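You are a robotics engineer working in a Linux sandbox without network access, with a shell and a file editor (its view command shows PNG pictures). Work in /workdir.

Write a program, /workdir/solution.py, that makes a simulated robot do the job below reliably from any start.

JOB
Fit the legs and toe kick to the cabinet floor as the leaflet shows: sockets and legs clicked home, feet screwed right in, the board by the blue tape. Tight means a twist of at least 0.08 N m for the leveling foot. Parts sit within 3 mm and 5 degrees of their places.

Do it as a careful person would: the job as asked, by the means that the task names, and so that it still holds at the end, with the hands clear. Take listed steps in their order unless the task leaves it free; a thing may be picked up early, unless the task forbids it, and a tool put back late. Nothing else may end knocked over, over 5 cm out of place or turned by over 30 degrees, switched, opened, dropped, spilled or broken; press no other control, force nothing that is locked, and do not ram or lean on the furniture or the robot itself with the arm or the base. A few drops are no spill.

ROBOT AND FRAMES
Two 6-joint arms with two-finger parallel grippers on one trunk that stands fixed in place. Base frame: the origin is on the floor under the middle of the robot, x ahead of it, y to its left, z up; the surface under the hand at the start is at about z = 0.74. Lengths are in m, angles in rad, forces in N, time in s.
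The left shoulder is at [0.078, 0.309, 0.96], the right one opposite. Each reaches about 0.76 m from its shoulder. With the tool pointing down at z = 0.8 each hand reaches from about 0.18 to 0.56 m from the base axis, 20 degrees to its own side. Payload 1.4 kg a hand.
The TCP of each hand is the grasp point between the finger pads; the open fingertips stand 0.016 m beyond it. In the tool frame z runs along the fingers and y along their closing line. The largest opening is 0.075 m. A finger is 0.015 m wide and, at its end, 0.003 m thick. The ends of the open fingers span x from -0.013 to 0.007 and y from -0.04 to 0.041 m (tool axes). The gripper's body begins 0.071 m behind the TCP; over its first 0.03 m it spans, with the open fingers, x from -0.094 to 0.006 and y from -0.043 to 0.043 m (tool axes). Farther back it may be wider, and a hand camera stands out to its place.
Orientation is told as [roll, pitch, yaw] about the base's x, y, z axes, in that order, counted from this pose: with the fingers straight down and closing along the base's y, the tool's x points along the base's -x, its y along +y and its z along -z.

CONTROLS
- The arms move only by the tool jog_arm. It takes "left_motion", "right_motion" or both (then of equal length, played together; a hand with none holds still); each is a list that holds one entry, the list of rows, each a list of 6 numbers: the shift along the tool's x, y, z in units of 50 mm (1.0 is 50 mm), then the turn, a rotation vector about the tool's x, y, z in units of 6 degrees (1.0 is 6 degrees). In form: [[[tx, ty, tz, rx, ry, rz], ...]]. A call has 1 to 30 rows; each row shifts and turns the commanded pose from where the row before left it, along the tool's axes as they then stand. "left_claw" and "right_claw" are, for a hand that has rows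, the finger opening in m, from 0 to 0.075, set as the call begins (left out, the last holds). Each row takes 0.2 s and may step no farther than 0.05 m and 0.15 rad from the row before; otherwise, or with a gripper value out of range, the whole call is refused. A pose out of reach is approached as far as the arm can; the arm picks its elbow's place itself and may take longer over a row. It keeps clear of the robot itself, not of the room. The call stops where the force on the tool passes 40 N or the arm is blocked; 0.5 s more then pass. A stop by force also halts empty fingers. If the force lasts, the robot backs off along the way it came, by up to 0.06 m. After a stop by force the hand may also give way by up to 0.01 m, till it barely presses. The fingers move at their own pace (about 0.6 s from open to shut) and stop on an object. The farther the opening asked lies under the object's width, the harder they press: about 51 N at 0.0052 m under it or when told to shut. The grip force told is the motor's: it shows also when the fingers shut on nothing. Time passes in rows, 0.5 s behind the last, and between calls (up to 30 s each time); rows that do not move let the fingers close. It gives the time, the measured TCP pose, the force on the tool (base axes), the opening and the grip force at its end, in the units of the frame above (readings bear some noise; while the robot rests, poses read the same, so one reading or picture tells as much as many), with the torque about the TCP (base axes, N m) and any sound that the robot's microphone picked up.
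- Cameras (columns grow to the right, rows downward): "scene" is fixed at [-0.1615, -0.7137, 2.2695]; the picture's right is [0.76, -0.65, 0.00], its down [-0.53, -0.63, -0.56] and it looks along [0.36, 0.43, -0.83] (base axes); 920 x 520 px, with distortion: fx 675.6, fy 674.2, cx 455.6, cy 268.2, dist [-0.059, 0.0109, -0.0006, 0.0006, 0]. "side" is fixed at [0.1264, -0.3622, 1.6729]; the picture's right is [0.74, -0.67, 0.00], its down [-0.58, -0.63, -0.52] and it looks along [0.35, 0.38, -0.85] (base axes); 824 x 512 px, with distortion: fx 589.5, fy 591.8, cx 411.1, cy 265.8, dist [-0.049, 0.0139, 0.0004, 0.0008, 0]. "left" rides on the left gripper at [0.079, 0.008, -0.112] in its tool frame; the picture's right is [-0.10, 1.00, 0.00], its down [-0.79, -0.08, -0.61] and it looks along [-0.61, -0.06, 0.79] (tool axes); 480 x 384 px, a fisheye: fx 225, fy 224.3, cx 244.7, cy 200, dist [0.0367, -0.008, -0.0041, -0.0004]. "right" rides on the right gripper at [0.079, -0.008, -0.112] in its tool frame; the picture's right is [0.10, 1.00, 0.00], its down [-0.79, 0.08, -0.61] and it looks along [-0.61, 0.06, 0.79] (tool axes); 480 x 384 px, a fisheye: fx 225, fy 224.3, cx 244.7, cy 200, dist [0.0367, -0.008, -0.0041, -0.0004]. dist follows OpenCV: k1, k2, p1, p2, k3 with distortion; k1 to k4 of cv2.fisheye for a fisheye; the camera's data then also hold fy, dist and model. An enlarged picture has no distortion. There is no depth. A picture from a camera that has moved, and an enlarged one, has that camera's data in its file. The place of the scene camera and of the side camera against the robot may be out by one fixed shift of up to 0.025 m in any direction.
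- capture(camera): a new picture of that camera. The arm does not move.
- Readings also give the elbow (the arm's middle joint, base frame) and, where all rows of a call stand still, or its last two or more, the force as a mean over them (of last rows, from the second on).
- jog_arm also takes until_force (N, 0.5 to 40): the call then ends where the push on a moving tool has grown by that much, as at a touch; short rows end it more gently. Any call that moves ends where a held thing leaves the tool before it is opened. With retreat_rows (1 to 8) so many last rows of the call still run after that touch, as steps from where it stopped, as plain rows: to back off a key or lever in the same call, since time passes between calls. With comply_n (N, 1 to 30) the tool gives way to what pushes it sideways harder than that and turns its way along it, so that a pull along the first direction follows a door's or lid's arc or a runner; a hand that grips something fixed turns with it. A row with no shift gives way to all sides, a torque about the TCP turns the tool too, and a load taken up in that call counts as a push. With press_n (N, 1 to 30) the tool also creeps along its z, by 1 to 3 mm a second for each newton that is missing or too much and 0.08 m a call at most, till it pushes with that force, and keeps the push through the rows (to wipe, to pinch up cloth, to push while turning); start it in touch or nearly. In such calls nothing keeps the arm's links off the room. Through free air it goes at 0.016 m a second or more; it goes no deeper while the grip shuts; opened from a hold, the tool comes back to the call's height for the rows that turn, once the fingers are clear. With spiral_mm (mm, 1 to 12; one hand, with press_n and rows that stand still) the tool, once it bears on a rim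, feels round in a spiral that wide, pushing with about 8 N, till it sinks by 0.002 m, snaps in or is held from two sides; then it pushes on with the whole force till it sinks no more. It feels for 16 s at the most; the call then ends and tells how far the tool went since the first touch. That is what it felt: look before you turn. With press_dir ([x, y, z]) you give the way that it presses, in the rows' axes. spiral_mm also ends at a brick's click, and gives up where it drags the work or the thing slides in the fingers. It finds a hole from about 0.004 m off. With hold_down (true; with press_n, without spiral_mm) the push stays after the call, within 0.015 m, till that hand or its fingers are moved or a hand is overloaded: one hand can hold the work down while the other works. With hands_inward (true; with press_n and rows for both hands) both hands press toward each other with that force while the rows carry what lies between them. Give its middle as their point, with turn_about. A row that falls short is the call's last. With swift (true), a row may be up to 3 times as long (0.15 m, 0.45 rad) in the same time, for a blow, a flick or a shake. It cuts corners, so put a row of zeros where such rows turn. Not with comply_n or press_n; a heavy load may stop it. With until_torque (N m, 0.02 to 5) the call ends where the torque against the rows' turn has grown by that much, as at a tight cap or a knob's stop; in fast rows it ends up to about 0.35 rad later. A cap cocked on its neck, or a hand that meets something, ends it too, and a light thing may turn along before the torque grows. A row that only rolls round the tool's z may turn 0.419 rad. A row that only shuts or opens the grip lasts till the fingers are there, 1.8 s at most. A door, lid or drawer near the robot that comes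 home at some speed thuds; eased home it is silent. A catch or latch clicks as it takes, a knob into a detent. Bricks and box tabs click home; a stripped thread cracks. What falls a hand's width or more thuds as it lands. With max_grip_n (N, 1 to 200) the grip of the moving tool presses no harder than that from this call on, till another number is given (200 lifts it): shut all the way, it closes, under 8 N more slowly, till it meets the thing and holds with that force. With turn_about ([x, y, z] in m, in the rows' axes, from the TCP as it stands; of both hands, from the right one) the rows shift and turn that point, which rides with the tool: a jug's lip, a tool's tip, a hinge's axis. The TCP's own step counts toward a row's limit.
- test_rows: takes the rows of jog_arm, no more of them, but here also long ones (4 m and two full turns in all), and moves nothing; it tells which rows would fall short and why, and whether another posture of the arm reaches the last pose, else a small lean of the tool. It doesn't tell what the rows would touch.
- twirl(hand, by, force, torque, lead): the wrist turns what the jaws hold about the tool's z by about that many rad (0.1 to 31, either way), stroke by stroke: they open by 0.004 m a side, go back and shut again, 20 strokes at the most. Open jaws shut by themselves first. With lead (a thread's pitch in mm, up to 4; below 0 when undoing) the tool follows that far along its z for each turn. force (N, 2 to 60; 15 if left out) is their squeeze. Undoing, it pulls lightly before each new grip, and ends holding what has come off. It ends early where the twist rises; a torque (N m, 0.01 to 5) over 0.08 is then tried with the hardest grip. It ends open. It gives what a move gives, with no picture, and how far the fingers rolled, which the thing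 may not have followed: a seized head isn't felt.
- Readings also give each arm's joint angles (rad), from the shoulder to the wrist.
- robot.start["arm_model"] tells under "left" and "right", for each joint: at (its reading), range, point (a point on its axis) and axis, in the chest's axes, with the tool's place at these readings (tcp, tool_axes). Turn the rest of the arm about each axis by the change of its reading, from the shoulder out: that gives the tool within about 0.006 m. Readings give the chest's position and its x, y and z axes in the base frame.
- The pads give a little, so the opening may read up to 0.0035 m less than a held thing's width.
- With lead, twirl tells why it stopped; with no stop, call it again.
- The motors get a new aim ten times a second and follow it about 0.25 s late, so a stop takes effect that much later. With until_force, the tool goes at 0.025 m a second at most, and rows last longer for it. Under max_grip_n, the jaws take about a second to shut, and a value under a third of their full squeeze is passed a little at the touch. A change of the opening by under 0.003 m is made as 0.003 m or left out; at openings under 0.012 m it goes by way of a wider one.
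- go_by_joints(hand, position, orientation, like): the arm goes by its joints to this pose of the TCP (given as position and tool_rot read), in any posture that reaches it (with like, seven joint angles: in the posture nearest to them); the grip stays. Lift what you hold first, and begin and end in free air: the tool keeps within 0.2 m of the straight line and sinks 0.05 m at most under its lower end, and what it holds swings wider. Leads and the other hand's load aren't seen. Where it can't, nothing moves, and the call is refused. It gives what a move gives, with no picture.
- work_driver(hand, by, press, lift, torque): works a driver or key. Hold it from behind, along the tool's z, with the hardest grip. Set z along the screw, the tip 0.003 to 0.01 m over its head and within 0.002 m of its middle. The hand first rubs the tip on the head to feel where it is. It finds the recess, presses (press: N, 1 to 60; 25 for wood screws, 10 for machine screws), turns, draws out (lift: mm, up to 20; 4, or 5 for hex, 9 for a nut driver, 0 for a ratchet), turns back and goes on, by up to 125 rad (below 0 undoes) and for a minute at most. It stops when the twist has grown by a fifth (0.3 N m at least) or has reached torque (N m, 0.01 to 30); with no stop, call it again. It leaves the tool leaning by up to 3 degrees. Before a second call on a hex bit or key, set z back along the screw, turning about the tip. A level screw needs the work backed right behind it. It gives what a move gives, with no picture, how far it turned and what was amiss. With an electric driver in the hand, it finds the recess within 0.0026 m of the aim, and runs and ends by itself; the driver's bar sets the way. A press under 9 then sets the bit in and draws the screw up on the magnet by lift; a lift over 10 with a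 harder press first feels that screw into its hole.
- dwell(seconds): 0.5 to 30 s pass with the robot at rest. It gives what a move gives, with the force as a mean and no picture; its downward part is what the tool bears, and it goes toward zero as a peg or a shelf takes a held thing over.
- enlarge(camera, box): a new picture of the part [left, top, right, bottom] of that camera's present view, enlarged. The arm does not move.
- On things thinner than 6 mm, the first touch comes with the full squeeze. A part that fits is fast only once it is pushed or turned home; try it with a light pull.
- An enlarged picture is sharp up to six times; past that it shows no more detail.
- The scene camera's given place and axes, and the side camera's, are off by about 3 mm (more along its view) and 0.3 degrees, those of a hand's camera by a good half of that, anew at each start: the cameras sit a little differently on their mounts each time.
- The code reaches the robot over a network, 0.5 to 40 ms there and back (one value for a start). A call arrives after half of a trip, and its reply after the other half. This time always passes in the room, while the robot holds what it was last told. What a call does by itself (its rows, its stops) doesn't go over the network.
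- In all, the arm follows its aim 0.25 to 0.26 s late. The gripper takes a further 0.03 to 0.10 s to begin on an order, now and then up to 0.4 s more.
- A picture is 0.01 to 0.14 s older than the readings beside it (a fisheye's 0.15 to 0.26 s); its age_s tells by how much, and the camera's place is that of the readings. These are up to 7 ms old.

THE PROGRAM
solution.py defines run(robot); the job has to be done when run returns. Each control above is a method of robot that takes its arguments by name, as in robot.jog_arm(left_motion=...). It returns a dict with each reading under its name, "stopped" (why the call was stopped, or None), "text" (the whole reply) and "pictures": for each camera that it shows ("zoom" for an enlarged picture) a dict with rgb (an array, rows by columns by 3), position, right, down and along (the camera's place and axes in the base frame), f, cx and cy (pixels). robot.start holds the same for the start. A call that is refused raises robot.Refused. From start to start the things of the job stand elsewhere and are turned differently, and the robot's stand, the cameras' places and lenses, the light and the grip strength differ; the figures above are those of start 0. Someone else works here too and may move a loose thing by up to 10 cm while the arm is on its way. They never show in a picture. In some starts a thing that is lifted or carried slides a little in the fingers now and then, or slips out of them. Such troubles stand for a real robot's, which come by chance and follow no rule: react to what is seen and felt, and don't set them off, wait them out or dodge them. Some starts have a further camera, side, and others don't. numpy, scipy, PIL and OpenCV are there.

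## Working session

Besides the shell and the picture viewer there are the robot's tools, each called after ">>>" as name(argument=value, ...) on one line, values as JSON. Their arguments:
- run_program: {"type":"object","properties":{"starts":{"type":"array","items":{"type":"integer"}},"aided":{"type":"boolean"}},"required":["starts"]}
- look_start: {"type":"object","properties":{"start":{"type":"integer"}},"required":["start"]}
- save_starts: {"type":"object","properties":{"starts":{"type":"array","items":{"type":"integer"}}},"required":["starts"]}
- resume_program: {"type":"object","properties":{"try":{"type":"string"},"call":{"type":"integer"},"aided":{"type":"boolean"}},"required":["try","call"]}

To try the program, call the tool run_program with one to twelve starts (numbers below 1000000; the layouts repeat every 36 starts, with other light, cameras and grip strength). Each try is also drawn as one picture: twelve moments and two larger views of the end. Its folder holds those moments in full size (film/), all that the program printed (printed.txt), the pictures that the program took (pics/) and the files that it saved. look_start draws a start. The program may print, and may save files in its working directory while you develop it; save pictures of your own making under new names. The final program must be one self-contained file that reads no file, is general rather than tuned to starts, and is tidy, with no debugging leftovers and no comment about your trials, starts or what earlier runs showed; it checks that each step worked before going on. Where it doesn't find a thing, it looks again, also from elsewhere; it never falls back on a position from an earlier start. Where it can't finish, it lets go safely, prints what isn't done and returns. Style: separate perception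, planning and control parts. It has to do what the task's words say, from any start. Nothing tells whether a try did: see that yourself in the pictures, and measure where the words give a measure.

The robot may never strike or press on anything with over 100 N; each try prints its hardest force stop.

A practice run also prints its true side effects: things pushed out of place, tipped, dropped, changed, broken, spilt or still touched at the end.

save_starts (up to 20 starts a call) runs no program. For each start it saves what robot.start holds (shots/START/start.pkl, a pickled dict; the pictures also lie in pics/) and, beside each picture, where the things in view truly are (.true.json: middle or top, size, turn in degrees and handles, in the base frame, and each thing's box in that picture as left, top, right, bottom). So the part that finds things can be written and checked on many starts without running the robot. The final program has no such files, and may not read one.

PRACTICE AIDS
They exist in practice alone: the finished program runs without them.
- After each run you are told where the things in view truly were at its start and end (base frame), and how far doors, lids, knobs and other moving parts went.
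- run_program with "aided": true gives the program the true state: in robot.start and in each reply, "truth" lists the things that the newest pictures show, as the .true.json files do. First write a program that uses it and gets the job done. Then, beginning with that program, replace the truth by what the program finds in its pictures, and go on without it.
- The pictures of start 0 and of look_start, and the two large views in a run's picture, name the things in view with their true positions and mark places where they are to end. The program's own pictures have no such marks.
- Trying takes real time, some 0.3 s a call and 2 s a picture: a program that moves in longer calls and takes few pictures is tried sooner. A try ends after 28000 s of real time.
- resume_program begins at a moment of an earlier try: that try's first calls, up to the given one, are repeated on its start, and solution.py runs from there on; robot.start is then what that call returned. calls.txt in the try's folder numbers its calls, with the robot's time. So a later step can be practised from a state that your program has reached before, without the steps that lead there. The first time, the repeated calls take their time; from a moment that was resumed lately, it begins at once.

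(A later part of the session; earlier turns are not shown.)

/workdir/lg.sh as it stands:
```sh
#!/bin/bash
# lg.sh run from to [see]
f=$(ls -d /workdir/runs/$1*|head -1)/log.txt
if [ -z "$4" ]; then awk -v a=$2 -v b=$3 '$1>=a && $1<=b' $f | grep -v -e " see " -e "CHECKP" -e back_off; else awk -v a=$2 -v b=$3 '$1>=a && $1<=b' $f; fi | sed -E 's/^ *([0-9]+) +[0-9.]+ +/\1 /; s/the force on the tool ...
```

```bash
cd /workdir && ./lg.sh 063_start187 1339 1660 | cut -c1-210 | head -120; cat dev_head.py | head -150
```

```text
1339 find_board
1341 find_board > [-38.6 219.8 -18.1][0.1 0.0 5.0] T:board[-40.3 218.5 26.0] t0 y6
1341 take_board left board@[504.9 568.9 783.9]/0 c2.3 lean20 al20 final
1345 close_in > [1.5 -0.1 0.9][-0.1 0.2 -0.2]
1346 grip > w 12.0
1349 grip > w 11.8
1352 insert_board left
1356 post_watcher > [112.4 -324.6 337.6]
1359 post_watcher > [338.8 -219.2 206.2]
1361 gauge_held_board > [-7.6 11.2 49.0][7.0 1.3 0.5] F[2. 2. -3.] T:board[-7.8 122.3 101.0] t6 y1
1366 gauge_held_board > [-7.8 12.8 50.1][7.4 1.5 0.8] F[-2. -1. -3.] T:board[-7.8 123.7 102.0] t7 y1
1369 gauge_held_board > [0.4 0.2 34.9][0.3 -0.0 -0.1] F[-0. -0. -2.] T:board[-0.7 116.7 87.0] t1 y0
1370 go > 15.9/0N d 15.8 off[0.5 0.0 -0.0][0.0 0.0 -0.1] F[-0. -0. -1.] T[0.02 0.06 0.05]
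1371 go > 35.9/0N d 34.4 off[0.4 -0.1 0.0][0.0 0.0 -0.1] F[-0. 0. 0.] T[0.18 0.25 0. ]
1372 go > 34.4/5N d 34.3 off[0.7 -0.3 0.0][0.2 0.0 -0.0] F[2. 1. 6.] T[0.26 0.32 0.02]
1373 go > 34.3/8N d 34.8 off[0.6 -0.2 0.0][0.3 0.1 -0.2] F[-0. 0. 7.] T[ 0.16 0.18 -0.02]
1374 go > 34.8/8N d 34.9 off[0.3 0.3 -0.0][0.3 0.1 -0.0] F[-0. 1. 8.] T[0.15 0.2 0.04]
1379 gauge_held_board > [1.1 1.3 -0.5][0.2 -0.1 -0.2] F[2. 2. -3.] T:board[-0.0 116.0 53.0] t1 y0
1385 gauge_left_board > [0.6 3.9 -0.9][-5.4 0.0 -0.0] T:board[-0.0 118.8 52.0] t6 y0
1393 post_watcher > [113.9 -327.5 336.5]
1396 post_watcher > [340.4 -219.6 205.9]
1398 gauge_left_board > [1.0 4.0 -1.2][-5.0 -0.0 -0.0] T:board[-0.7 119.5 52.0] t6 y0
1398 square_clips
1407 go > [4.1 4.3 -1.5] [('[5.8 5.3 -0.3]', 0.0)]
1408 go > [4.1 4.3 -8.0] [('[8.3 3.4 -7.0]', 0.0)]
1409 go > [4.1 4.3 -8.0] [('[8.1 4.5 -6.8]', 0.0)]
1410 go > [3.4 3.6 -8.0] [('[7.8 3.8 -7.0]', 0.0)]
1411 go > [0.7 0.7 -8.0] [('[2.4 1.6 -7.6]', 0.0)]
1412 go > [-8.3 -8.7 -7.0] [('[-7.6 -8.9 -7.8]', 0.0)]
1413 square_clips
1419 go > [4.1 4.4 -1.5] [('[5.5 5.1 -0.9]', 0.0)]
1420 go > [4.1 4.4 -8.0] [('[6.1 4.6 -8.3]', 0.0)]
1421 go > [4.1 4.4 -8.0] [('[6.2 5.3 -8.2]', 0.0)]
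1422 go > [3.4 3.6 -8.0] [('[5.2 4.8 -7.6]', 0.0)]
1423 go > [0.7 0.7 -8.0] [('[2.0 0.6 -9.6]', 0.0)]
1424 go > [-8.2 -8.7 -6.9] [('[-7.6 -8.9 -9.8]', 0.0)]
1431 post_watcher > [114.2 -322.4 337.7]
1434 post_watcher > [341.4 -219.8 204.7]
1436 gauge_left_board > [1.1 3.2 -0.9][-3.7 -0.0 -0.0] T:board[-0.0 118.8 52.0] t4 y0
1436 square_clips
1444 go > [4.1 4.4 -1.5] [('[6.4 5.6 -0.4]', 0.0)]
1445 go > [4.1 4.4 -8.0] [('[8.2 4.0 -8.1]', 0.0)]
1446 go > [4.1 4.4 -8.0] [('[8.3 5.2 -7.8]', 0.0)]
1447 go > [3.4 3.6 -8.0] [('[6.9 4.4 -7.5]', 0.0)]
1448 go > [0.7 0.7 -8.0] [('[0.6 1.2 -9.4]', 0.0)]
1449 go > [-8.3 -8.7 -7.0] [('[-8.5 -8.7 -8.9]', 0.0)]
1450 square_clips
1457 go > [4.1 4.3 -1.5] [('[7.9 6.3 -0.7]', 0.0)]
1458 go > [4.1 4.3 -8.0] [('[8.8 5.4 -7.7]', 0.0)]
1459 go > [4.1 4.3 -8.0] [('[8.8 6.0 -8.3]', 0.0)]
1460 go > [3.4 3.6 -8.0] [('[4.6 5.3 -9.1]', 0.0)]
1461 go > [0.7 0.7 -8.0] [('[1.2 1.5 -9.5]', 0.0)]
1462 go > [-8.3 -8.7 -7.0] [('[-8.6 -7.5 -8.7]', 0.0)]
1469 post_watcher > [115.1 -325.2 336.9]
1472 post_watcher > [342.7 -218.1 206.0]
1474 gauge_left_board > [1.3 2.5 -0.9][-2.8 -0.0 -0.1] T:board[0.7 118.1 52.0] t3 y0
1474 square_clips
1483 go > [4.1 4.3 -1.5] [('[5.7 5.8 -1.2]', 0.0)]
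1484 go > [4.1 4.3 -8.0] [('[6.5 4.9 -9.5]', 0.0)]
1485 go > [4.1 4.3 -8.0] [('[7.0 5.4 -9.3]', 0.0)]
1486 go > [3.4 3.6 -8.0] [('[6.5 5.0 -9.1]', 0.0)]
1487 go > [0.7 0.7 -8.0] [('[0.5 1.6 -9.6]', 0.0)]
1488 go > [-8.3 -8.7 -7.0] [('[-7.9 -8.1 -9.1]', 0.0)]
1489 square_clips
1496 go > [4.1 4.3 -1.5] [('[5.7 5.8 0.5]', 0.0)]
1497 go > [4.1 4.3 -8.0] [('[5.5 6.2 -9.2]', 0.0)]
1498 go > [4.1 4.3 -8.0] [('[5.4 6.3 -9.5]', 0.0)]
1499 go > [3.4 3.6 -8.0] [('[4.8 5.8 -8.7]', 0.0)]
1500 go > [0.7 0.7 -8.0] [('[-0.8 2.9 -10.6]', 0.0)]
1501 go > [-8.3 -8.7 -7.0] [('[-9.8 -6.9 -9.9]', 0.0)]
1508 post_watcher > [113.7 -325.8 338.0]
1511 post_watcher > [340.0 -218.3 205.9]
1513 gauge_left_board > [1.6 4.4 -1.1][-5.7 -0.1 -0.0] T:board[0.7 119.5 52.0] t6 y0
1513 PRINT Setback: the board leans in its clips.
1517 check_panel
1521 check_panel > [378.9 381.2 757.7]-43.9
1521 find_board
1526 post_watcher > [338.8 -221.1 205.9]
1528 find_board > [1.8 115.5 8.4][-5.7 -0.1 -0.0] T:board[0.7 119.5 52.0] t6 y0
1535 post_watcher > [114.5 -324.7 336.3]
1538 post_watcher > [340.4 -221.7 207.0]
1540 gauge_left_board > [1.7 4.3 -1.1][-5.6 -0.1 -0.0] T:board[0.7 119.5 52.0] t6 y0
1540 square_clips
1549 go > [4.1 4.3 -1.5] [('[5.2 5.8 -0.7]', 0.0)]
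1550 go > [4.1 4.3 -8.0] [('[6.1 5.1 -8.6]', 0.0)]
1551 go > [4.1 4.3 -8.0] [('[5.6 6.2 -7.8]', 0.0)]
1552 go > [3.4 3.6 -8.0] [('[5.7 5.9 -8.1]', 0.0)]
1553 go > [0.7 0.7 -8.0] [('[0.9 1.0 -9.7]', 0.0)]
1554 go > [-8.3 -8.7 -7.0] [('[-8.3 -9.7 -9.3]', 0.0)]
1555 square_clips
1561 go > [4.1 4.4 -1.5] [('[5.6 5.8 0.3]', 0.0)]
1562 go > [4.1 4.4 -8.0] [('[5.8 6.2 -9.1]', 0.0)]
1563 go > [4.1 4.4 -8.0] [('[5.4 6.6 -9.3]', 0.0)]
1564 go > [3.4 3.6 -8.0] [('[4.7 5.6 -8.5]', 0.0)]
1565 go > [0.7 0.7 -8.0] [('[-0.5 2.4 -10.4]', 0.0)]
1566 go > [-8.3 -8.7 -7.0] [('[-8.7 -8.3 -10.0]', 0.0)]
1573 post_watcher > [115.3 -325.8 335.3]
1576 post_watcher > [341.1 -219.5 205.3]
1578 gauge_left_board > [1.6 3.1 -1.2][-4.1 0.0 -0.1] T:board[0.7 118.1 52.0] t5 y0
1578 square_clips
1587 go > [4.1 4.4 -1.5] [('[6.1 5.9 -0.2]', 0.0)]
1588 go > [4.1 4.4 -8.0] [('[6.7 5.3 -7.1]', 0.0)]
1589 go > [4.1 4.4 -8.0] [('[7.0 5.7 -7.5]', 0.0)]
1590 go > [3.4 3.6 -8.0] [('[6.5 4.8 -7.6]', 0.0)]
1591 go > [0.7 0.7 -8.0] [('[1.1 1.8 -9.3]', 0.0)]
1592 go > [-8.3 -8.7 -7.0] [('[-10.0 -7.9 -9.1]', 0.0)]
1593 square_clips
1600 go > [4.2 4.3 -1.5] [('[9.1 5.1 0.8]', 0.0)]
1601 go > [4.2 4.3 -8.0] [('[10.4 4.7 -8.3]', 0.0)]
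1602 go > [4.2 4.3 -8.0] [('[10.1 5.0 -8.7]', 0.0)]
1603 go > [3.5 3.6 -8.0] [('[6.6 5.1 -8.1]', 0.0)]
1604 go > [0.7 0.7 -8.0] [('[1.1 1.9 -10.1]', 0.0)]
1605 go > [-8.3 -8.7 -6.9] [('[-6.6 -7.9 -9.2]', 0.0)]
1612 post_watcher > [115.3 -325.8 339.0]
1615 post_watcher > [342.1 -218.8 207.4]
1617 gauge_left_board > [1.8 3.1 -0.9][-3.6 -0.0 -0.1] T:board[0.7 118.1 52.0] t4 y0
1617 square_clips
1626 go > [4.1 4.4 -1.5] [('[5.0 5.6 -1.0]', 0.0)]
1627 go > [4.1 4.4 -8.0] [('[6.3 4.5 -7.7]', 0.0)]
1628 go > [4.1 4.4 -8.0] [('[6.5 5.1 -7.6]', 0.0)]

# ---------------------------------------------------------------- dev
import pickle,time,sys,traceback
np.set_printoptions(precision=4,suppress=True,linewidth=200)
class Spy:
    def __init__(s,robot):
        s.r=robot;s.start=robot.start;s.Refused=robot.Refused;s.n=0;s.truth=robot.start.get('truth');s.clock=robot.start.get('clock',0);s.pic=None;s.npic=0;s.last=None
    def __getattr__(s,name):
        f=getattr(s.r,name)
        def g(**k):
            assert s.n<G.get('cap',3000),'cap';r=f(**k);s.n+=1;s.clock=r.get('clock',s.clock);s.last=r
            if r.get('pictures'): s.pic=list(r['pictures'].values())[0];s.truth=r.get('truth');s.npic+=1
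            return r
        return g
def packed(p):
    q=dict(p);q['rgb']=cv2.imencode('.jpg',np.asarray(p['rgb'],np.uint8),[cv2.IMWRITE_JPEG_QUALITY,97,cv2.IMWRITE_JPEG_SAMPLING_FACTOR,cv2.IMWRITE_JPEG_SAMPLING_FACTOR_444])[1];return q
def guarded(f):
    def g(robot):
        try: f(robot)
        except Exception as e:
            tb=traceback.extract_tb(e.__traceback__);print('CRASH',repr(e),[(t.name,t.lineno) for t in tb[-4:]])
    return g
```

```bash
cd /workdir && for s in 187 191 195 198 181 190 202 204; do echo "== $s"; ./lg.sh 063_start$s 1100 2600 | grep -e gauge_left_board -e Setback -e square_clips -e "take_board\|draw_board\|insert_board" | sed -E 's/gauge_left_board > /L/; s/T:board//; s/square_clips/sq/; s/PRINT Setback: /!/' | tr '\n' ';' | cut -c1-2600; echo; done
```

```text
== 187
1162 !the hand has strayed from the foot.;1341 take_board left board@[504.9 568.9 783.9]/0 c2.3 lean20 al20 final;1352 insert_board left;1385 L[0.6 3.9 -0.9][-5.4 0.0 -0.0] [-0.0 118.8 52.0] t6 y0;1398 L[1.0 4.0 -1.2][-5.0 -0.0 -0.0] [-0.7 119.5 52.0] t6 y0;1398 sq;1413 sq;1436 L[1.1 3.2 -0.9][-3.7 -0.0 -0.0] [-0.0 118.8 52.0] t4 y0;1436 sq;1450 sq;1474 L[1.3 2.5 -0.9][-2.8 -0.0 -0.1] [0.7 118.1 52.0] t3 y0;1474 sq;1489 sq;1513 L[1.6 4.4 -1.1][-5.7 -0.1 -0.0] [0.7 119.5 52.0] t6 y0;1513 !the board leans in its clips.;1540 L[1.7 4.3 -1.1][-5.6 -0.1 -0.0] [0.7 119.5 52.0] t6 y0;1540 sq;1555 sq;1578 L[1.6 3.1 -1.2][-4.1 0.0 -0.1] [0.7 118.1 52.0] t5 y0;1578 sq;1593 sq;1617 L[1.8 3.1 -0.9][-3.6 -0.0 -0.1] [0.7 118.1 52.0] t4 y0;1617 sq;1632 sq;1656 L[2.2 4.4 -1.3][-5.8 -0.0 -0.0] [1.4 120.2 52.0] t6 y1;1656 !the board leans in its clips.;1683 L[2.2 4.3 -1.3][-5.8 -0.0 0.0] [1.4 120.2 52.0] t6 y1;1683 sq;1698 sq;1721 L[2.1 4.1 -1.1][-5.4 -0.1 -0.0] [0.7 119.5 52.0] t6 y0;1721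 sq;1735 sq;1759 L[2.3 3.6 -1.0][-4.6 0.0 -0.0] [1.4 118.8 52.0] t5 y1;1759 sq;1773 sq;1796 L[2.3 3.4 -0.9][-4.1 -0.0 -0.0] [1.4 118.8 52.0] t5 y0;1796 !the board leans in its clips.;1823 L[2.3 3.3 -0.9][-4.1 -0.1 -0.0] [1.4 118.8 52.0] t5 y0;1823 sq;1838 sq;1862 L[2.4 4.2 -1.1][-5.4 -0.1 0.0] [1.4 120.2 52.0] t6 y0;1862 sq;1876 sq;1900 L[2.6 3.6 -1.0][-4.4 -0.0 -0.0] [1.4 118.8 52.0] t5 y0;1900 sq;1915 sq;1939 L[2.6 3.4 -1.0][-4.1 -0.0 -0.0] [1.4 118.8 52.0] t5 y0;1939 !the board leans in its clips.;1966 L[2.7 3.4 -1.0][-4.2 -0.0 -0.0] [1.4 118.8 52.0] t5 y0;1966 sq;1981 sq;2004 L[2.8 3.4 -1.2][-4.2 0.0 -0.1] [1.4 118.8 52.0] t5 y0;2004 sq;2019 sq;2042 L[2.7 3.1 -0.9][-3.9 0.0 -0.0] [1.4 118.8 52.0] t5 y0;2042 sq;2057 sq;2081 L[2.5 3.3 -1.2][-4.2 0.0 -0.1] [1.4 118.8 52.0] t5 y0;2081 !the board leans in its clips.;2108 L[2.6 3.3 -1.2][-4.2 0.0 -0.1] [1.4 118.8 52.0] t5 y0;2108 sq;2123 sq;2147 L[2.3 4.2 -1.3][-5.5 -0.0 -0.0] [1.4 120.2 52.0] t6 y0;2147 sq;2162 sq;2185 L[2.4 3.5 -1.2][-4.5 0.0 -0.1] [1.4 118.8 52.0] t5 y0;2185 sq;2199 sq;2223 L[0.9 4.2 -1.3][-5.6 -0.0 -0.0] [-0.0 120.2 52.0] t6 y0;2223 !the board leans in its clips.;2250 L[0.8 4.2 -1.3][-5.6 -0.0 -0.0] [-0.0 120.2 52.0] t6 y0;2250 sq;2265 sq;2288 L[1.0 3.1 -0.7][-3.8 -0.0 -0.0] [-0.0 118.8 52.0] t5 y0;2288 sq;2303 sq;2326 L[1.3 3.9 -1.3][-5.1 -0.0 -0.0] [0.7 119.5 52.0] t6 y0;2326 sq;2341 sq;2364 L[0.6 4.3 -1.4][-5.8 -0.0 -0.0] [-0.0 120.2 52.0] t7 y0;2364 !the board leans in its clips.;2391 L[0.6 4.3 -1.3][-5.8 -0.0 -0.0] [-0.0 120.2 52.0] t7 y0;2391 sq;2406 sq;2429 L[0.8 4.4 -1.1][-5.7 -0.1 -0.0] [-0.0 120.2 52.0] t6 y0;

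== 191
1193 take_board left board@[570.6 279.9 784.0]/0 c3.7 lean10 al10 final;1206 insert_board left;1241 L[1.1 5.5 -0.2][-7.8 0.1 -0.1] [1.0 122.0 52.0] t9 y0;1252 L[0.9 4.3 -1.3][-6.0 -0.0 -0.0] [1.0 121.0 52.0] t7 y0;1252 sq;1260 !the right arm fell short of its goal.;1287 L[1.4 5.2 -1.4][-6.6 -0.1 0.1] [2.0 122.0 51.0] t7 y0;1287 sq;1295 !the right arm fell short of its goal.;1322 L[0.5 7.6 -1.2][-9.6 -0.2 0.2] [1.0 124.0 51.0] t11 y1;1322 sq;1353 L[0.5 6.9 -1.1][-8.4 -0.2 0.2] [1.0 124.0 52.0] t9 y1;1353 sq;1383 L[0.7 5.8 -0.8][-6.4 -0.1 0.2] [1.0 122.0 52.0] t7 y1;1383 sq;1415 L[0.9 5.6 -0.9][-6.0 -0.2 0.2] [1.0 121.0 52.0] t6 y1;1415 !the board leans in its clips.;1438 L[0.9 5.6 -0.9][-6.0 -0.2 0.2] [1.0 121.0 52.0] t6 y1;1438 sq;1469 L[1.1 5.4 -0.8][-5.7 -0.1 0.2] [1.0 121.0 52.0] t6 y1;1469 sq;1501 L[1.3 4.9 -0.8][-5.0 -0.1 0.2] [1.0 120.0 52.0] t5 y1;1501 sq;1509 !the right arm fell short of its goal.;1537 L[0.6 7.6 -1.4][-9.9 -0.1 0.1] [1.0 123.0 51.0] t11 y0;1537 sq;1568 L[0.5 6.9 -1.2][-8.8 -0.1 0.2] [1.0 123.0 51.0] t10 y0;1568 sq;1600 L[0.5 7.1 -1.3][-9.0 -0.1 0.1] [1.0 123.0 51.0] t10 y0;1600 sq;1632 L[0.6 7.0 -1.3][-8.8 -0.1 0.1] [1.0 123.0 51.0] t10 y0;1632 !the board leans in its clips.;1655 L[0.5 7.0 -1.4][-8.7 -0.1 0.2] [1.0 123.0 51.0] t10 y0;1655 sq;1686 L[0.6 7.2 -1.4][-9.2 -0.1 0.1] [1.0 123.0 51.0] t10 y0;1686 sq;1693 !the right arm fell short of its goal.;1720 L[0.6 6.1 -1.3][-8.2 -0.1 0.0] [1.0 122.0 51.0] t9 y0;1720 sq;1753 L[1.1 7.0 -1.5][-9.3 -0.0 0.0] [1.0 123.0 51.0] t10 y0;1753 sq;1784 L[1.2 7.2 -1.6][-9.5 -0.0 0.0] [2.0 124.0 51.0] t11 y0;1784 sq;1816 L[1.4 6.8 -1.5][-8.9 -0.0 0.1] [2.0 124.0 51.0] t10 y0;1816 !the board leans in its clips.;1839 L[1.3 6.9 -1.5][-8.9 -0.0 0.1] [2.0 124.0 51.0] t10 y0;1839 sq;1870 L[1.3 6.6 -1.5][-8.6 -0.0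 0.1] [2.0 123.0 51.0] t9 y0;1870 sq;1901 L[1.3 6.7 -1.5][-8.7 -0.0 0.0] [2.0 123.0 51.0] t10 y0;1901 sq;1932 L[1.2 6.6 -1.6][-8.5 -0.0 0.1] [2.0 123.0 51.0] t9 y0;1932 !the board leans in its clips.;

== 195
1200 take_board left board@[671.0 166.4 783.4]/0 c18.7 lean20 al20 final;1211 draw_board board@[671.4 165.9 783.7]/0 10;1240 take_board left board@[627.5 172.8 783.3]/0 c14.7 lean20 al20 final;1252 insert_board left;1287 L[1.2 2.3 -0.7][-3.6 0.0 -0.0] [-0.1 118.1 52.0] t4 y0;1299 L[0.7 2.9 -0.7][-4.6 0.0 -0.0] [-0.1 118.1 52.0] t5 y0;1310 L[0.6 5.7 -1.4][-7.6 -0.0 -0.0] [-0.2 121.1 52.0] t8 y0;1310 sq;1318 !the right arm fell short of its goal.;1345 L[0.8 5.5 -1.5][-6.7 -0.0 0.1] [-0.2 121.1 51.0] t7 y1;1345 sq;1376 L[1.3 4.6 -1.3][-4.9 -0.0 0.1] [-0.2 120.1 52.0] t5 y1;1376 sq;1408 L[1.3 5.4 -1.6][-6.5 -0.0 0.1] [-0.2 121.1 51.0] t7 y1;1408 sq;1440 L[1.2 5.4 -1.6][-6.5 -0.0 0.1] [-0.2 121.1 51.0] t7 y1;1440 !the board leans in its clips.;1463 L[1.3 5.3 -1.5][-6.5 -0.0 0.1] [-0.2 121.1 51.0] t7 y1;1463 sq;1493 L[1.2 4.2 -1.2][-4.3 -0.0 0.1] [-0.2 120.1 52.0] t4 y1;1493 sq;1524 L[1.0 3.9 -1.1][-3.8 -0.0 0.1] [-0.2 119.1 52.0] t4 y1;1524 sq;1555 L[0.9 3.7 -1.1][-3.6 -0.0 0.1] [-0.2 119.1 52.0] t4 y1;1555 !the board leans in its clips.;1568 take_board left board@[602.6 193.1 793.1]/7 c16.0 lean21 al20 final;1587 insert_board left;1631 !the board is not in its channels.;1638 insert_board left;1674 L[2.9 3.9 -0.1][-5.4 0.0 0.0] [0.8 120.1 51.0] t6 y1;1686 L[0.8 3.2 -0.5][-4.6 -0.0 0.1] [-0.2 119.1 52.0] t6 y1;1697 L[0.7 7.1 -1.6][-9.5 -0.0 0.1] [-0.3 122.1 51.0] t10 y1;1697 sq;1728 L[0.8 3.2 -1.1][-3.4 -0.0 0.0] [-0.2 119.1 52.0] t4 y1;1728 sq;1759 L[0.7 3.0 -1.0][-2.9 -0.0 0.0] [-0.1 118.1 52.0] t3 y1;1759 sq;1791 L[0.5 2.9 -0.7][-2.7 -0.0 0.1] [-1.2 119.0 52.0] t3 y1;1791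 !the board leans in its clips.;1814 L[0.5 3.1 -0.9][-2.9 -0.0 0.0] [-1.2 119.0 52.0] t3 y1;1814 sq;1846 L[0.5 2.9 -0.6][-2.4 -0.0 0.1] [-0.2 119.1 52.0] t3 y1;1846 sq;1877 L[0.5 3.2 -0.9][-2.9 -0.0 0.0] [-0.2 119.1 52.0] t3 y1;1877 sq;1909 L[0.5 2.9 -0.6][-2.2 -0.0 0.1] [-1.2 119.0 52.0] t2 y1;1909 !the board leans in its clips.;1932 L[0.5 2.9 -0.5][-2.2 -0.0 0.1] [-1.2 119.0 52.0] t2 y1;1932 sq;1964 L[0.5 2.8 -0.5][-2.0 -0.0 0.1] [-1.1 118.0 52.0] t2 y1;1964 sq;1996 L[0.5 3.2 -0.9][-2.8 -0.0 0.0] [-1.2 119.0 52.0] t3 y1;1996 sq;2027 L[0.6 2.8 -0.5][-2.1 -0.0 0.0] [-0.1 118.1 52.0] t2 y1;2027 !the board leans in its clips.;2050 L[0.5 2.9 -0.8][-2.4 -0.0 0.0] [-0.1 118.1 52.0] t2 y1;2050 sq;2082 L[0.5 2.9 -0.8][-2.6 -0.0 0.0] [-0.2 119.1 52.0] t2 y1;2082 sq;2113 L[0.5 2.7 -0.5][-2.1 -0.0 0.0] [-0.1 118.1 52.0] t2 y1;2113 sq;2143 L[0.5 2.7 -0.8][-2.2 0.0 0.0] [-0.1 118.1 52.0] t2 y1;2143 !the board leans in its clips.;

== 198
1265 take_board left board@[669.0 116.7 783.7]/0 c14.6 lean20 al20 final;1290 draw_board board@[670.2 118.6 783.8]/0 10;1319 take_board left board@[624.0 121.4 783.6]/0 c9.3 lean20 al20 final;1331 insert_board left;1366 L[-1.4 4.9 -0.7][-7.2 0.0 -0.1] [0.0 121.0 52.0] t8 y0;1378 L[1.0 4.7 -0.8][-7.2 0.1 -0.1] [1.0 121.0 52.0] t8 y0;1389 L[1.2 4.7 -1.4][-6.6 -0.1 0.0] [1.0 120.0 52.0] t7 y0;1389 sq;1396 !the right arm fell short of its goal.;1422 L[-0.4 10.8 -0.6][-13.2 -0.1 0.1] [1.0 129.0 50.0] t15 y2;1422 sq;1453 L[-0.2 10.2 -0.5][-12.4 -0.1 0.1] [1.0 128.0 51.0] t14 y2;1453 sq;1484 L[-0.6 10.3 -0.5][-12.5 -0.1 0.1] [1.0 129.0 51.0] t14 y2;1484 sq;1515 L[-0.4 10.3 -0.6][-12.5 -0.1 0.1] [1.0 129.0 50.0] t14 y2;1515 !the board leans in its clips.;1538 L[-0.4 10.4 -0.5][-12.5 -0.1 0.1] [1.0 129.0 50.0] t14 y2;1538 sq;1569 L[-0.6 10.2 -0.5][-12.4 -0.1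 0.1] [1.0 129.0 50.0] t14 y2;1569 sq;1600 L[-0.7 10.2 -0.5][-12.3 -0.1 0.1] [1.0 129.0 50.0] t14 y2;1600 sq;1631 L[-0.7 10.1 -0.5][-12.2 -0.1 0.1] [1.0 129.0 50.0] t14 y2;1631 !the board leans in its clips.;1654 L[-0.4 10.2 -0.6][-12.3 -0.1 0.1] [1.0 129.0 50.0] t14 y2;1654 sq;1684 L[-0.4 10.4 -0.6][-12.6 -0.1 0.1] [1.0 129.0 50.0] t14 y2;1684 sq;1715 L[-0.5 10.2 -0.6][-12.4 -0.1 0.1] [1.0 129.0 50.0] t14 y2;1715 sq;1746 L[-0.5 10.2 -0.5][-12.3 -0.1 0.1] [1.0 129.0 50.0] t14 y2;1746 !the board leans in its clips.;1769 L[-0.3 10.2 -0.6][-12.3 -0.1 0.1] [1.0 129.0 50.0] t14 y2;1769 sq;1800 L[-0.0 10.3 -0.6][-12.5 -0.1 0.1] [1.0 129.0 50.0] t14 y2;1800 sq;1831 L[-0.6 10.5 -0.5][-12.7 -0.1 0.1] [1.0 129.0 50.0] t14 y2;1831 sq;1862 L[-0.6 10.3 -0.5][-12.5 -0.1 0.1] [1.0 129.0 50.0] t14 y2;1862 !the board leans in its clips.;1885 L[-0.6 10.3 -0.6][-12.5 -0.1 0.1] [1.0 129.0 50.0] t14 y2;1885 sq;1916 L[-0.8 10.3 -0.5][-12.5 -0.1 0.1] [1.0 130.0 50.0] t14 y2;1916 sq;1946 L[-0.6 10.3 -0.5][-12.6 -0.1 0.1] [1.0 130.0 50.0] t14 y2;1946 sq;1977 LNone [1.0 130.0 50.0] t15 y2;1987 L[-0.8 10.3 -0.5][-12.5 -0.1 0.1] [1.0 130.0 50.0] t15 y2;1987 !the board leans in its clips.;2010 L[-0.7 10.6 -0.5][-12.9 -0.1 0.1] [1.0 130.0 50.0] t15 y2;2010 sq;2041 L[-0.5 10.4 -0.6][-12.6 -0.1 0.1] [1.0 128.0 50.0] t14 y2;2041 sq;2072 L[-0.6 10.4 -0.6][-12.6 -0.1 0.1] [1.0 129.0 50.0] t14 y2;2072 sq;2102 L[-0.8 10.3 -0.4][-12.5 -0.1 0.1] [1.0 129.0 50.0] t14 y2;2102 !the board leans in its clips.;2125 L[-0.6 10.4 -0.5][-12.6 -0.1 0.1] [1.0 129.0 50.0] t14 y2;2125 sq;2156 L[-0.1 10.5 -0.6][-12.7 -0.1 0.1] [1.0 129.0 50.0] t14 y2;2156 sq;2187 L[-0.5 10.5 -0.6][-12.6 -0.1 0.1] [1.0 129.0 50.0] t14 y2;2187 sq;2218 L[-0.5 10.5 -0.6][-12.7 -0.1 0

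== 181
1227 !the hand has strayed from the foot.;1264 take_board left board@[569.5 219.7 783.7]/0 c2.4 lean10 al10 final;1275 insert_board left;1310 L[2.2 4.6 -0.3][-6.5 0.1 -0.0] [2.0 120.0 51.0] t7 y0;1322 L[-1.0 6.0 -0.7][-8.8 0.0 -0.1] [-1.0 121.0 51.0] t9 y0;1333 L[-1.4 5.6 -1.4][-7.7 -0.0 -0.0] [-1.0 121.0 51.0] t9 y0;1333 sq;1365 L[-1.3 1.7 -0.6][-1.2 0.0 -0.1] [-1.0 117.0 53.0] t1 y0;

== 190
1319 take_board right board@[671.9 15.3 783.9]/0 c24.4 lean20 al20 final;1351 draw_board board@[672.2 21.2 783.9]/0 10;1380 take_board right board@[624.2 22.9 783.9]/0 c13.3 lean20 al20 final;1405 insert_board right;1453 L[-0.7 5.6 -0.8][-8.1 -0.0 0.0] [-0.5 121.3 52.0] t8 y0;1464 L[-0.9 3.5 -0.9][-5.0 0.0 -0.0] [-0.3 119.3 52.0] t6 y0;1464 sq;1496 L[-0.8 0.9 -0.6][-0.6 -0.0 -0.0] [-0.1 116.3 53.0] t1 y0;

== 202
1143 take_board left board@[621.0 67.3 783.9]/0 c9.4 lean20 al20 final;1154 draw_board board@[621.7 67.7 783.9]/0 10;1185 take_board left board@[578.7 70.7 783.7]/0 c5.5 lean20 al20 final;1197 insert_board left;1235 L[1.5 2.8 -0.8][-4.5 0.1 -0.1] [3.1 118.0 52.0] t5 y0;1247 L[0.7 2.6 -0.3][-4.2 0.1 -0.0] [2.1 118.0 52.0] t5 y0;1258 L[0.8 2.8 -1.2][-4.0 -0.0 -0.1] [2.1 118.0 52.0] t5 y0;1258 sq;1288 L[0.7 1.0 -0.7][-0.6 -0.0 -0.1] [2.0 116.0 53.0] t1 y0;

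== 204
1253 !the hand has strayed from the foot.;1287 take_board left board@[619.3 68.6 783.7]/0 c9.8 lean20 al20 final;1317 draw_board board@[620.4 69.5 783.6]/0 10;1348 take_board left board@[585.5 68.5 783.4]/0 c7.1 lean20 al20 final;1362 insert_board left;1397 L[-0.9 5.1 -0.7][-7.5 0.0 -0.1] [-0.9 120.0 52.0] t8 y0;1408 L[-1.5 2.5 -1.3][-3.7 -0.0 -0.0] [-0.9 118.0 52.0] t4 y0;1408 sq;1440 L[-1.6 1.0 -0.8][-0.6 -0.0 -0.0] [-1.0 116.0 53.0] t1 y0;
```

```bash
cd /workdir && ./lg.sh 063_start191 1250 1300 1 | head -40;  ./lg.sh 063_start195 1308 1330 1; ./lg.sh 063_start198 1387 1400 1; ls runs/063_start191; sed -n 1253,1262p runs/063_start191/calls.txt | cut -c1-300
```

```text
1250 post_watcher > [397.0 6.1 323.9]
1251 see #532 panel m0.99 d0.88 v0.55 [-1.7 -2.1 -2.9][-0.0 0.2 -0.0]
1252 see #533 panel m1.00 d1.00 v0.35 [0.3 -3.3 -0.3][-0.1 -0.1 -0.3]
1252 see #530 #532 #533 board m0.93 d0.85 v0.84 [0.9 2.1 -0.9][-3.7 -0.0 -0.0]
1252 see #530 #532 #533 board m0.95 d0.86 v0.84 [0.9 -3.1 -0.8][3.0 -0.1 -0.0]
1252 gauge_left_board > [0.9 4.3 -1.3][-6.0 -0.0 -0.0] T:board[1.0 121.0 52.0] t7 y0
1252 square_clips
1255 see #534 panel m1.00 d1.00 v0.12 [0.2 4.6 0.9][0.1 -0.3 -0.1]
1257 see #535 panel m1.00 d1.00 v0.11 [-0.2 0.3 0.4][-0.0 -0.1 0.0]
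1260 PRINT Setback: the right arm fell short of its goal.
1260 back_off left
1263 back_off right
1266 check_panel
1271 see #536 panel m1.00 d1.00 v0.57 [-0.8 -4.7 -0.4][-0.3 0.1 0.1]
1271 check_panel > [375.8 273.6 757.6]-89.7
1271 CHECKPOINT board
1271 find_board
1273 see #537 panel m0.72 d0.72 v0.49 [1.1 -0.6 -0.8][-0.0 -0.1 -0.0]
1273 see #537 board m0.69 d0.69 v0.79 [-16.9 -54.0 -0.1][0.0 0.0 0.2]
1273 see #537 board m0.88 d0.88 v0.79 [3.1 0.6 -0.2][-1.1 -0.1 0.1]
1275 post_watcher > [396.1 5.4 323.7]
1276 see #539 panel m1.00 d0.86 v0.55 [-0.8 0.6 -3.2][-0.0 0.1 0.1]
1277 see #540 panel m1.00 d1.00 v0.35 [0.0 -0.0 -0.9][0.0 -0.0 0.0]
1277 see #539 #540 board m0.95 d0.90 v0.84 [-1.6 0.6 -1.0][-0.5 -0.1 0.0]
1277 find_board > [1.6 115.8 7.9][-6.6 -0.2 0.1] T:board[2.0 122.0 51.0] t7 y0
1282 post_watcher > [225.7 -273.3 334.4]
1283 see #543 panel m1.00 d1.00 v0.52 [5.3 1.6 4.5][0.3 -0.3 -0.3]
1285 post_watcher > [396.7 4.4 326.1]
1286 see #545 panel m0.99 d0.88 v0.56 [-1.8 1.6 -3.2][-0.0 0.1 0.2]
1287 see #546 panel m1.00 d1.00 v0.35 [-0.5 0.1 -0.5][0.0 -0.0 0.0]
1287 see #543 #545 #546 board m0.90 d0.84 v0.84 [1.5 2.8 -0.9][-4.2 -0.0 0.1]
1287 see #543 #545 #546 board m0.94 d0.87 v0.84 [1.4 -2.2 -0.9][2.4 -0.1 0.1]
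1287 gauge_left_board > [1.4 5.2 -1.4][-6.6 -0.1 0.1] T:board[2.0 122.0 51.0] t7 y0
1287 square_clips
1290 see #547 panel m1.00 d1.00 v0.12 [0.7 4.9 1.1][0.1 -0.3 -0.0]
1292 see #548 panel m1.00 d1.00 v0.10 [-0.3 0.4 -0.2][-0.0 -0.1 -0.0]
1295 PRINT Setback: the right arm fell short of its goal.
1295 back_off left
1298 back_off right
1308 post_watcher > [399.3 8.3 327.1]
1309 see #536 panel m0.99 d0.99 v0.54 [2.0 1.2 -1.0][-0.0 -0.2 0.2]
1310 see #537 panel m1.00 d1.00 v0.35 [2.3 -1.3 1.2][-0.2 -0.1 -0.1]
1310 see #534 #536 #537 board m0.84 d0.84 v0.85 [0.6 3.4 -1.0][-5.2 -0.0 -0.0]
1310 see #534 #536 #537 board m0.86 d0.86 v0.85 [0.6 -1.7 -0.8][1.4 -0.0 -0.0]
1310 gauge_left_board > [0.6 5.7 -1.4][-7.6 -0.0 -0.0] T:board[-0.2 121.1 52.0] t8 y0
1310 square_clips
1313 see #538 panel m1.00 d1.00 v0.12 [-1.5 2.3 -0.1][0.3 -0.2 -0.0]
1315 see #539 panel m1.00 d1.00 v0.11 [-0.2 0.7 -0.3][0.0 0.0 0.0]
1318 PRINT Setback: the right arm fell short of its goal.
1318 back_off left
1321 back_off right
1324 check_panel
1329 see #540 panel m1.00 d1.00 v0.58 [1.2 -3.0 0.5][-0.3 0.1 -0.0]
1329 check_panel > [465.8 185.8 758.5]-91.9
1329 CHECKPOINT board
1329 find_board
1387 post_watcher > [398.9 4.2 328.2]
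1388 see #574 panel m0.98 d0.92 v0.57 [-1.8 1.3 -1.0][-0.0 -0.1 0.2]
1389 see #575 panel m0.99 d0.99 v0.35 [-1.2 -1.9 1.0][-0.2 -0.2 -0.1]
1389 see #572 #574 #575 board m0.86 d0.86 v0.82 [1.2 2.4 -1.0][-4.1 -0.1 0.0]
1389 see #572 #574 #575 board m0.86 d0.86 v0.82 [1.2 -2.7 -0.8][2.4 -0.1 0.0]
1389 gauge_left_board > [1.2 4.7 -1.4][-6.6 -0.1 0.0] T:board[1.0 120.0 52.0] t7 y0
1389 square_clips
1392 see #576 panel m0.99 d0.99 v0.26 [-0.7 3.4 -1.3][0.1 -0.2 0.4]
1394 see #577 panel m1.00 d1.00 v0.24 [-0.0 0.7 -0.2][0.0 -0.2 0.1]
1396 ! | pop [[-4.1, 5.5, 24.7]]
1396 PRINT Setback: the right arm fell short of its goal.
1396 back_off left
1399 back_off right
calls.pkl
calls.txt
film
film.png
log.txt
pics
printed.txt
solution.py
states.pkl
views.pkl
1253 1883.9 s jog_arm
1254 1888.6 s jog_arm
1255 1888.6 s capture
1256 1890.6 s jog_arm
1257 1890.6 s capture
1258 1892.4 s jog_arm
1259 1899.0 s jog_arm
1260 1902.1 s jog_arm
1261 1902.8 s jog_arm
1262 1903.6 s jog_arm
```

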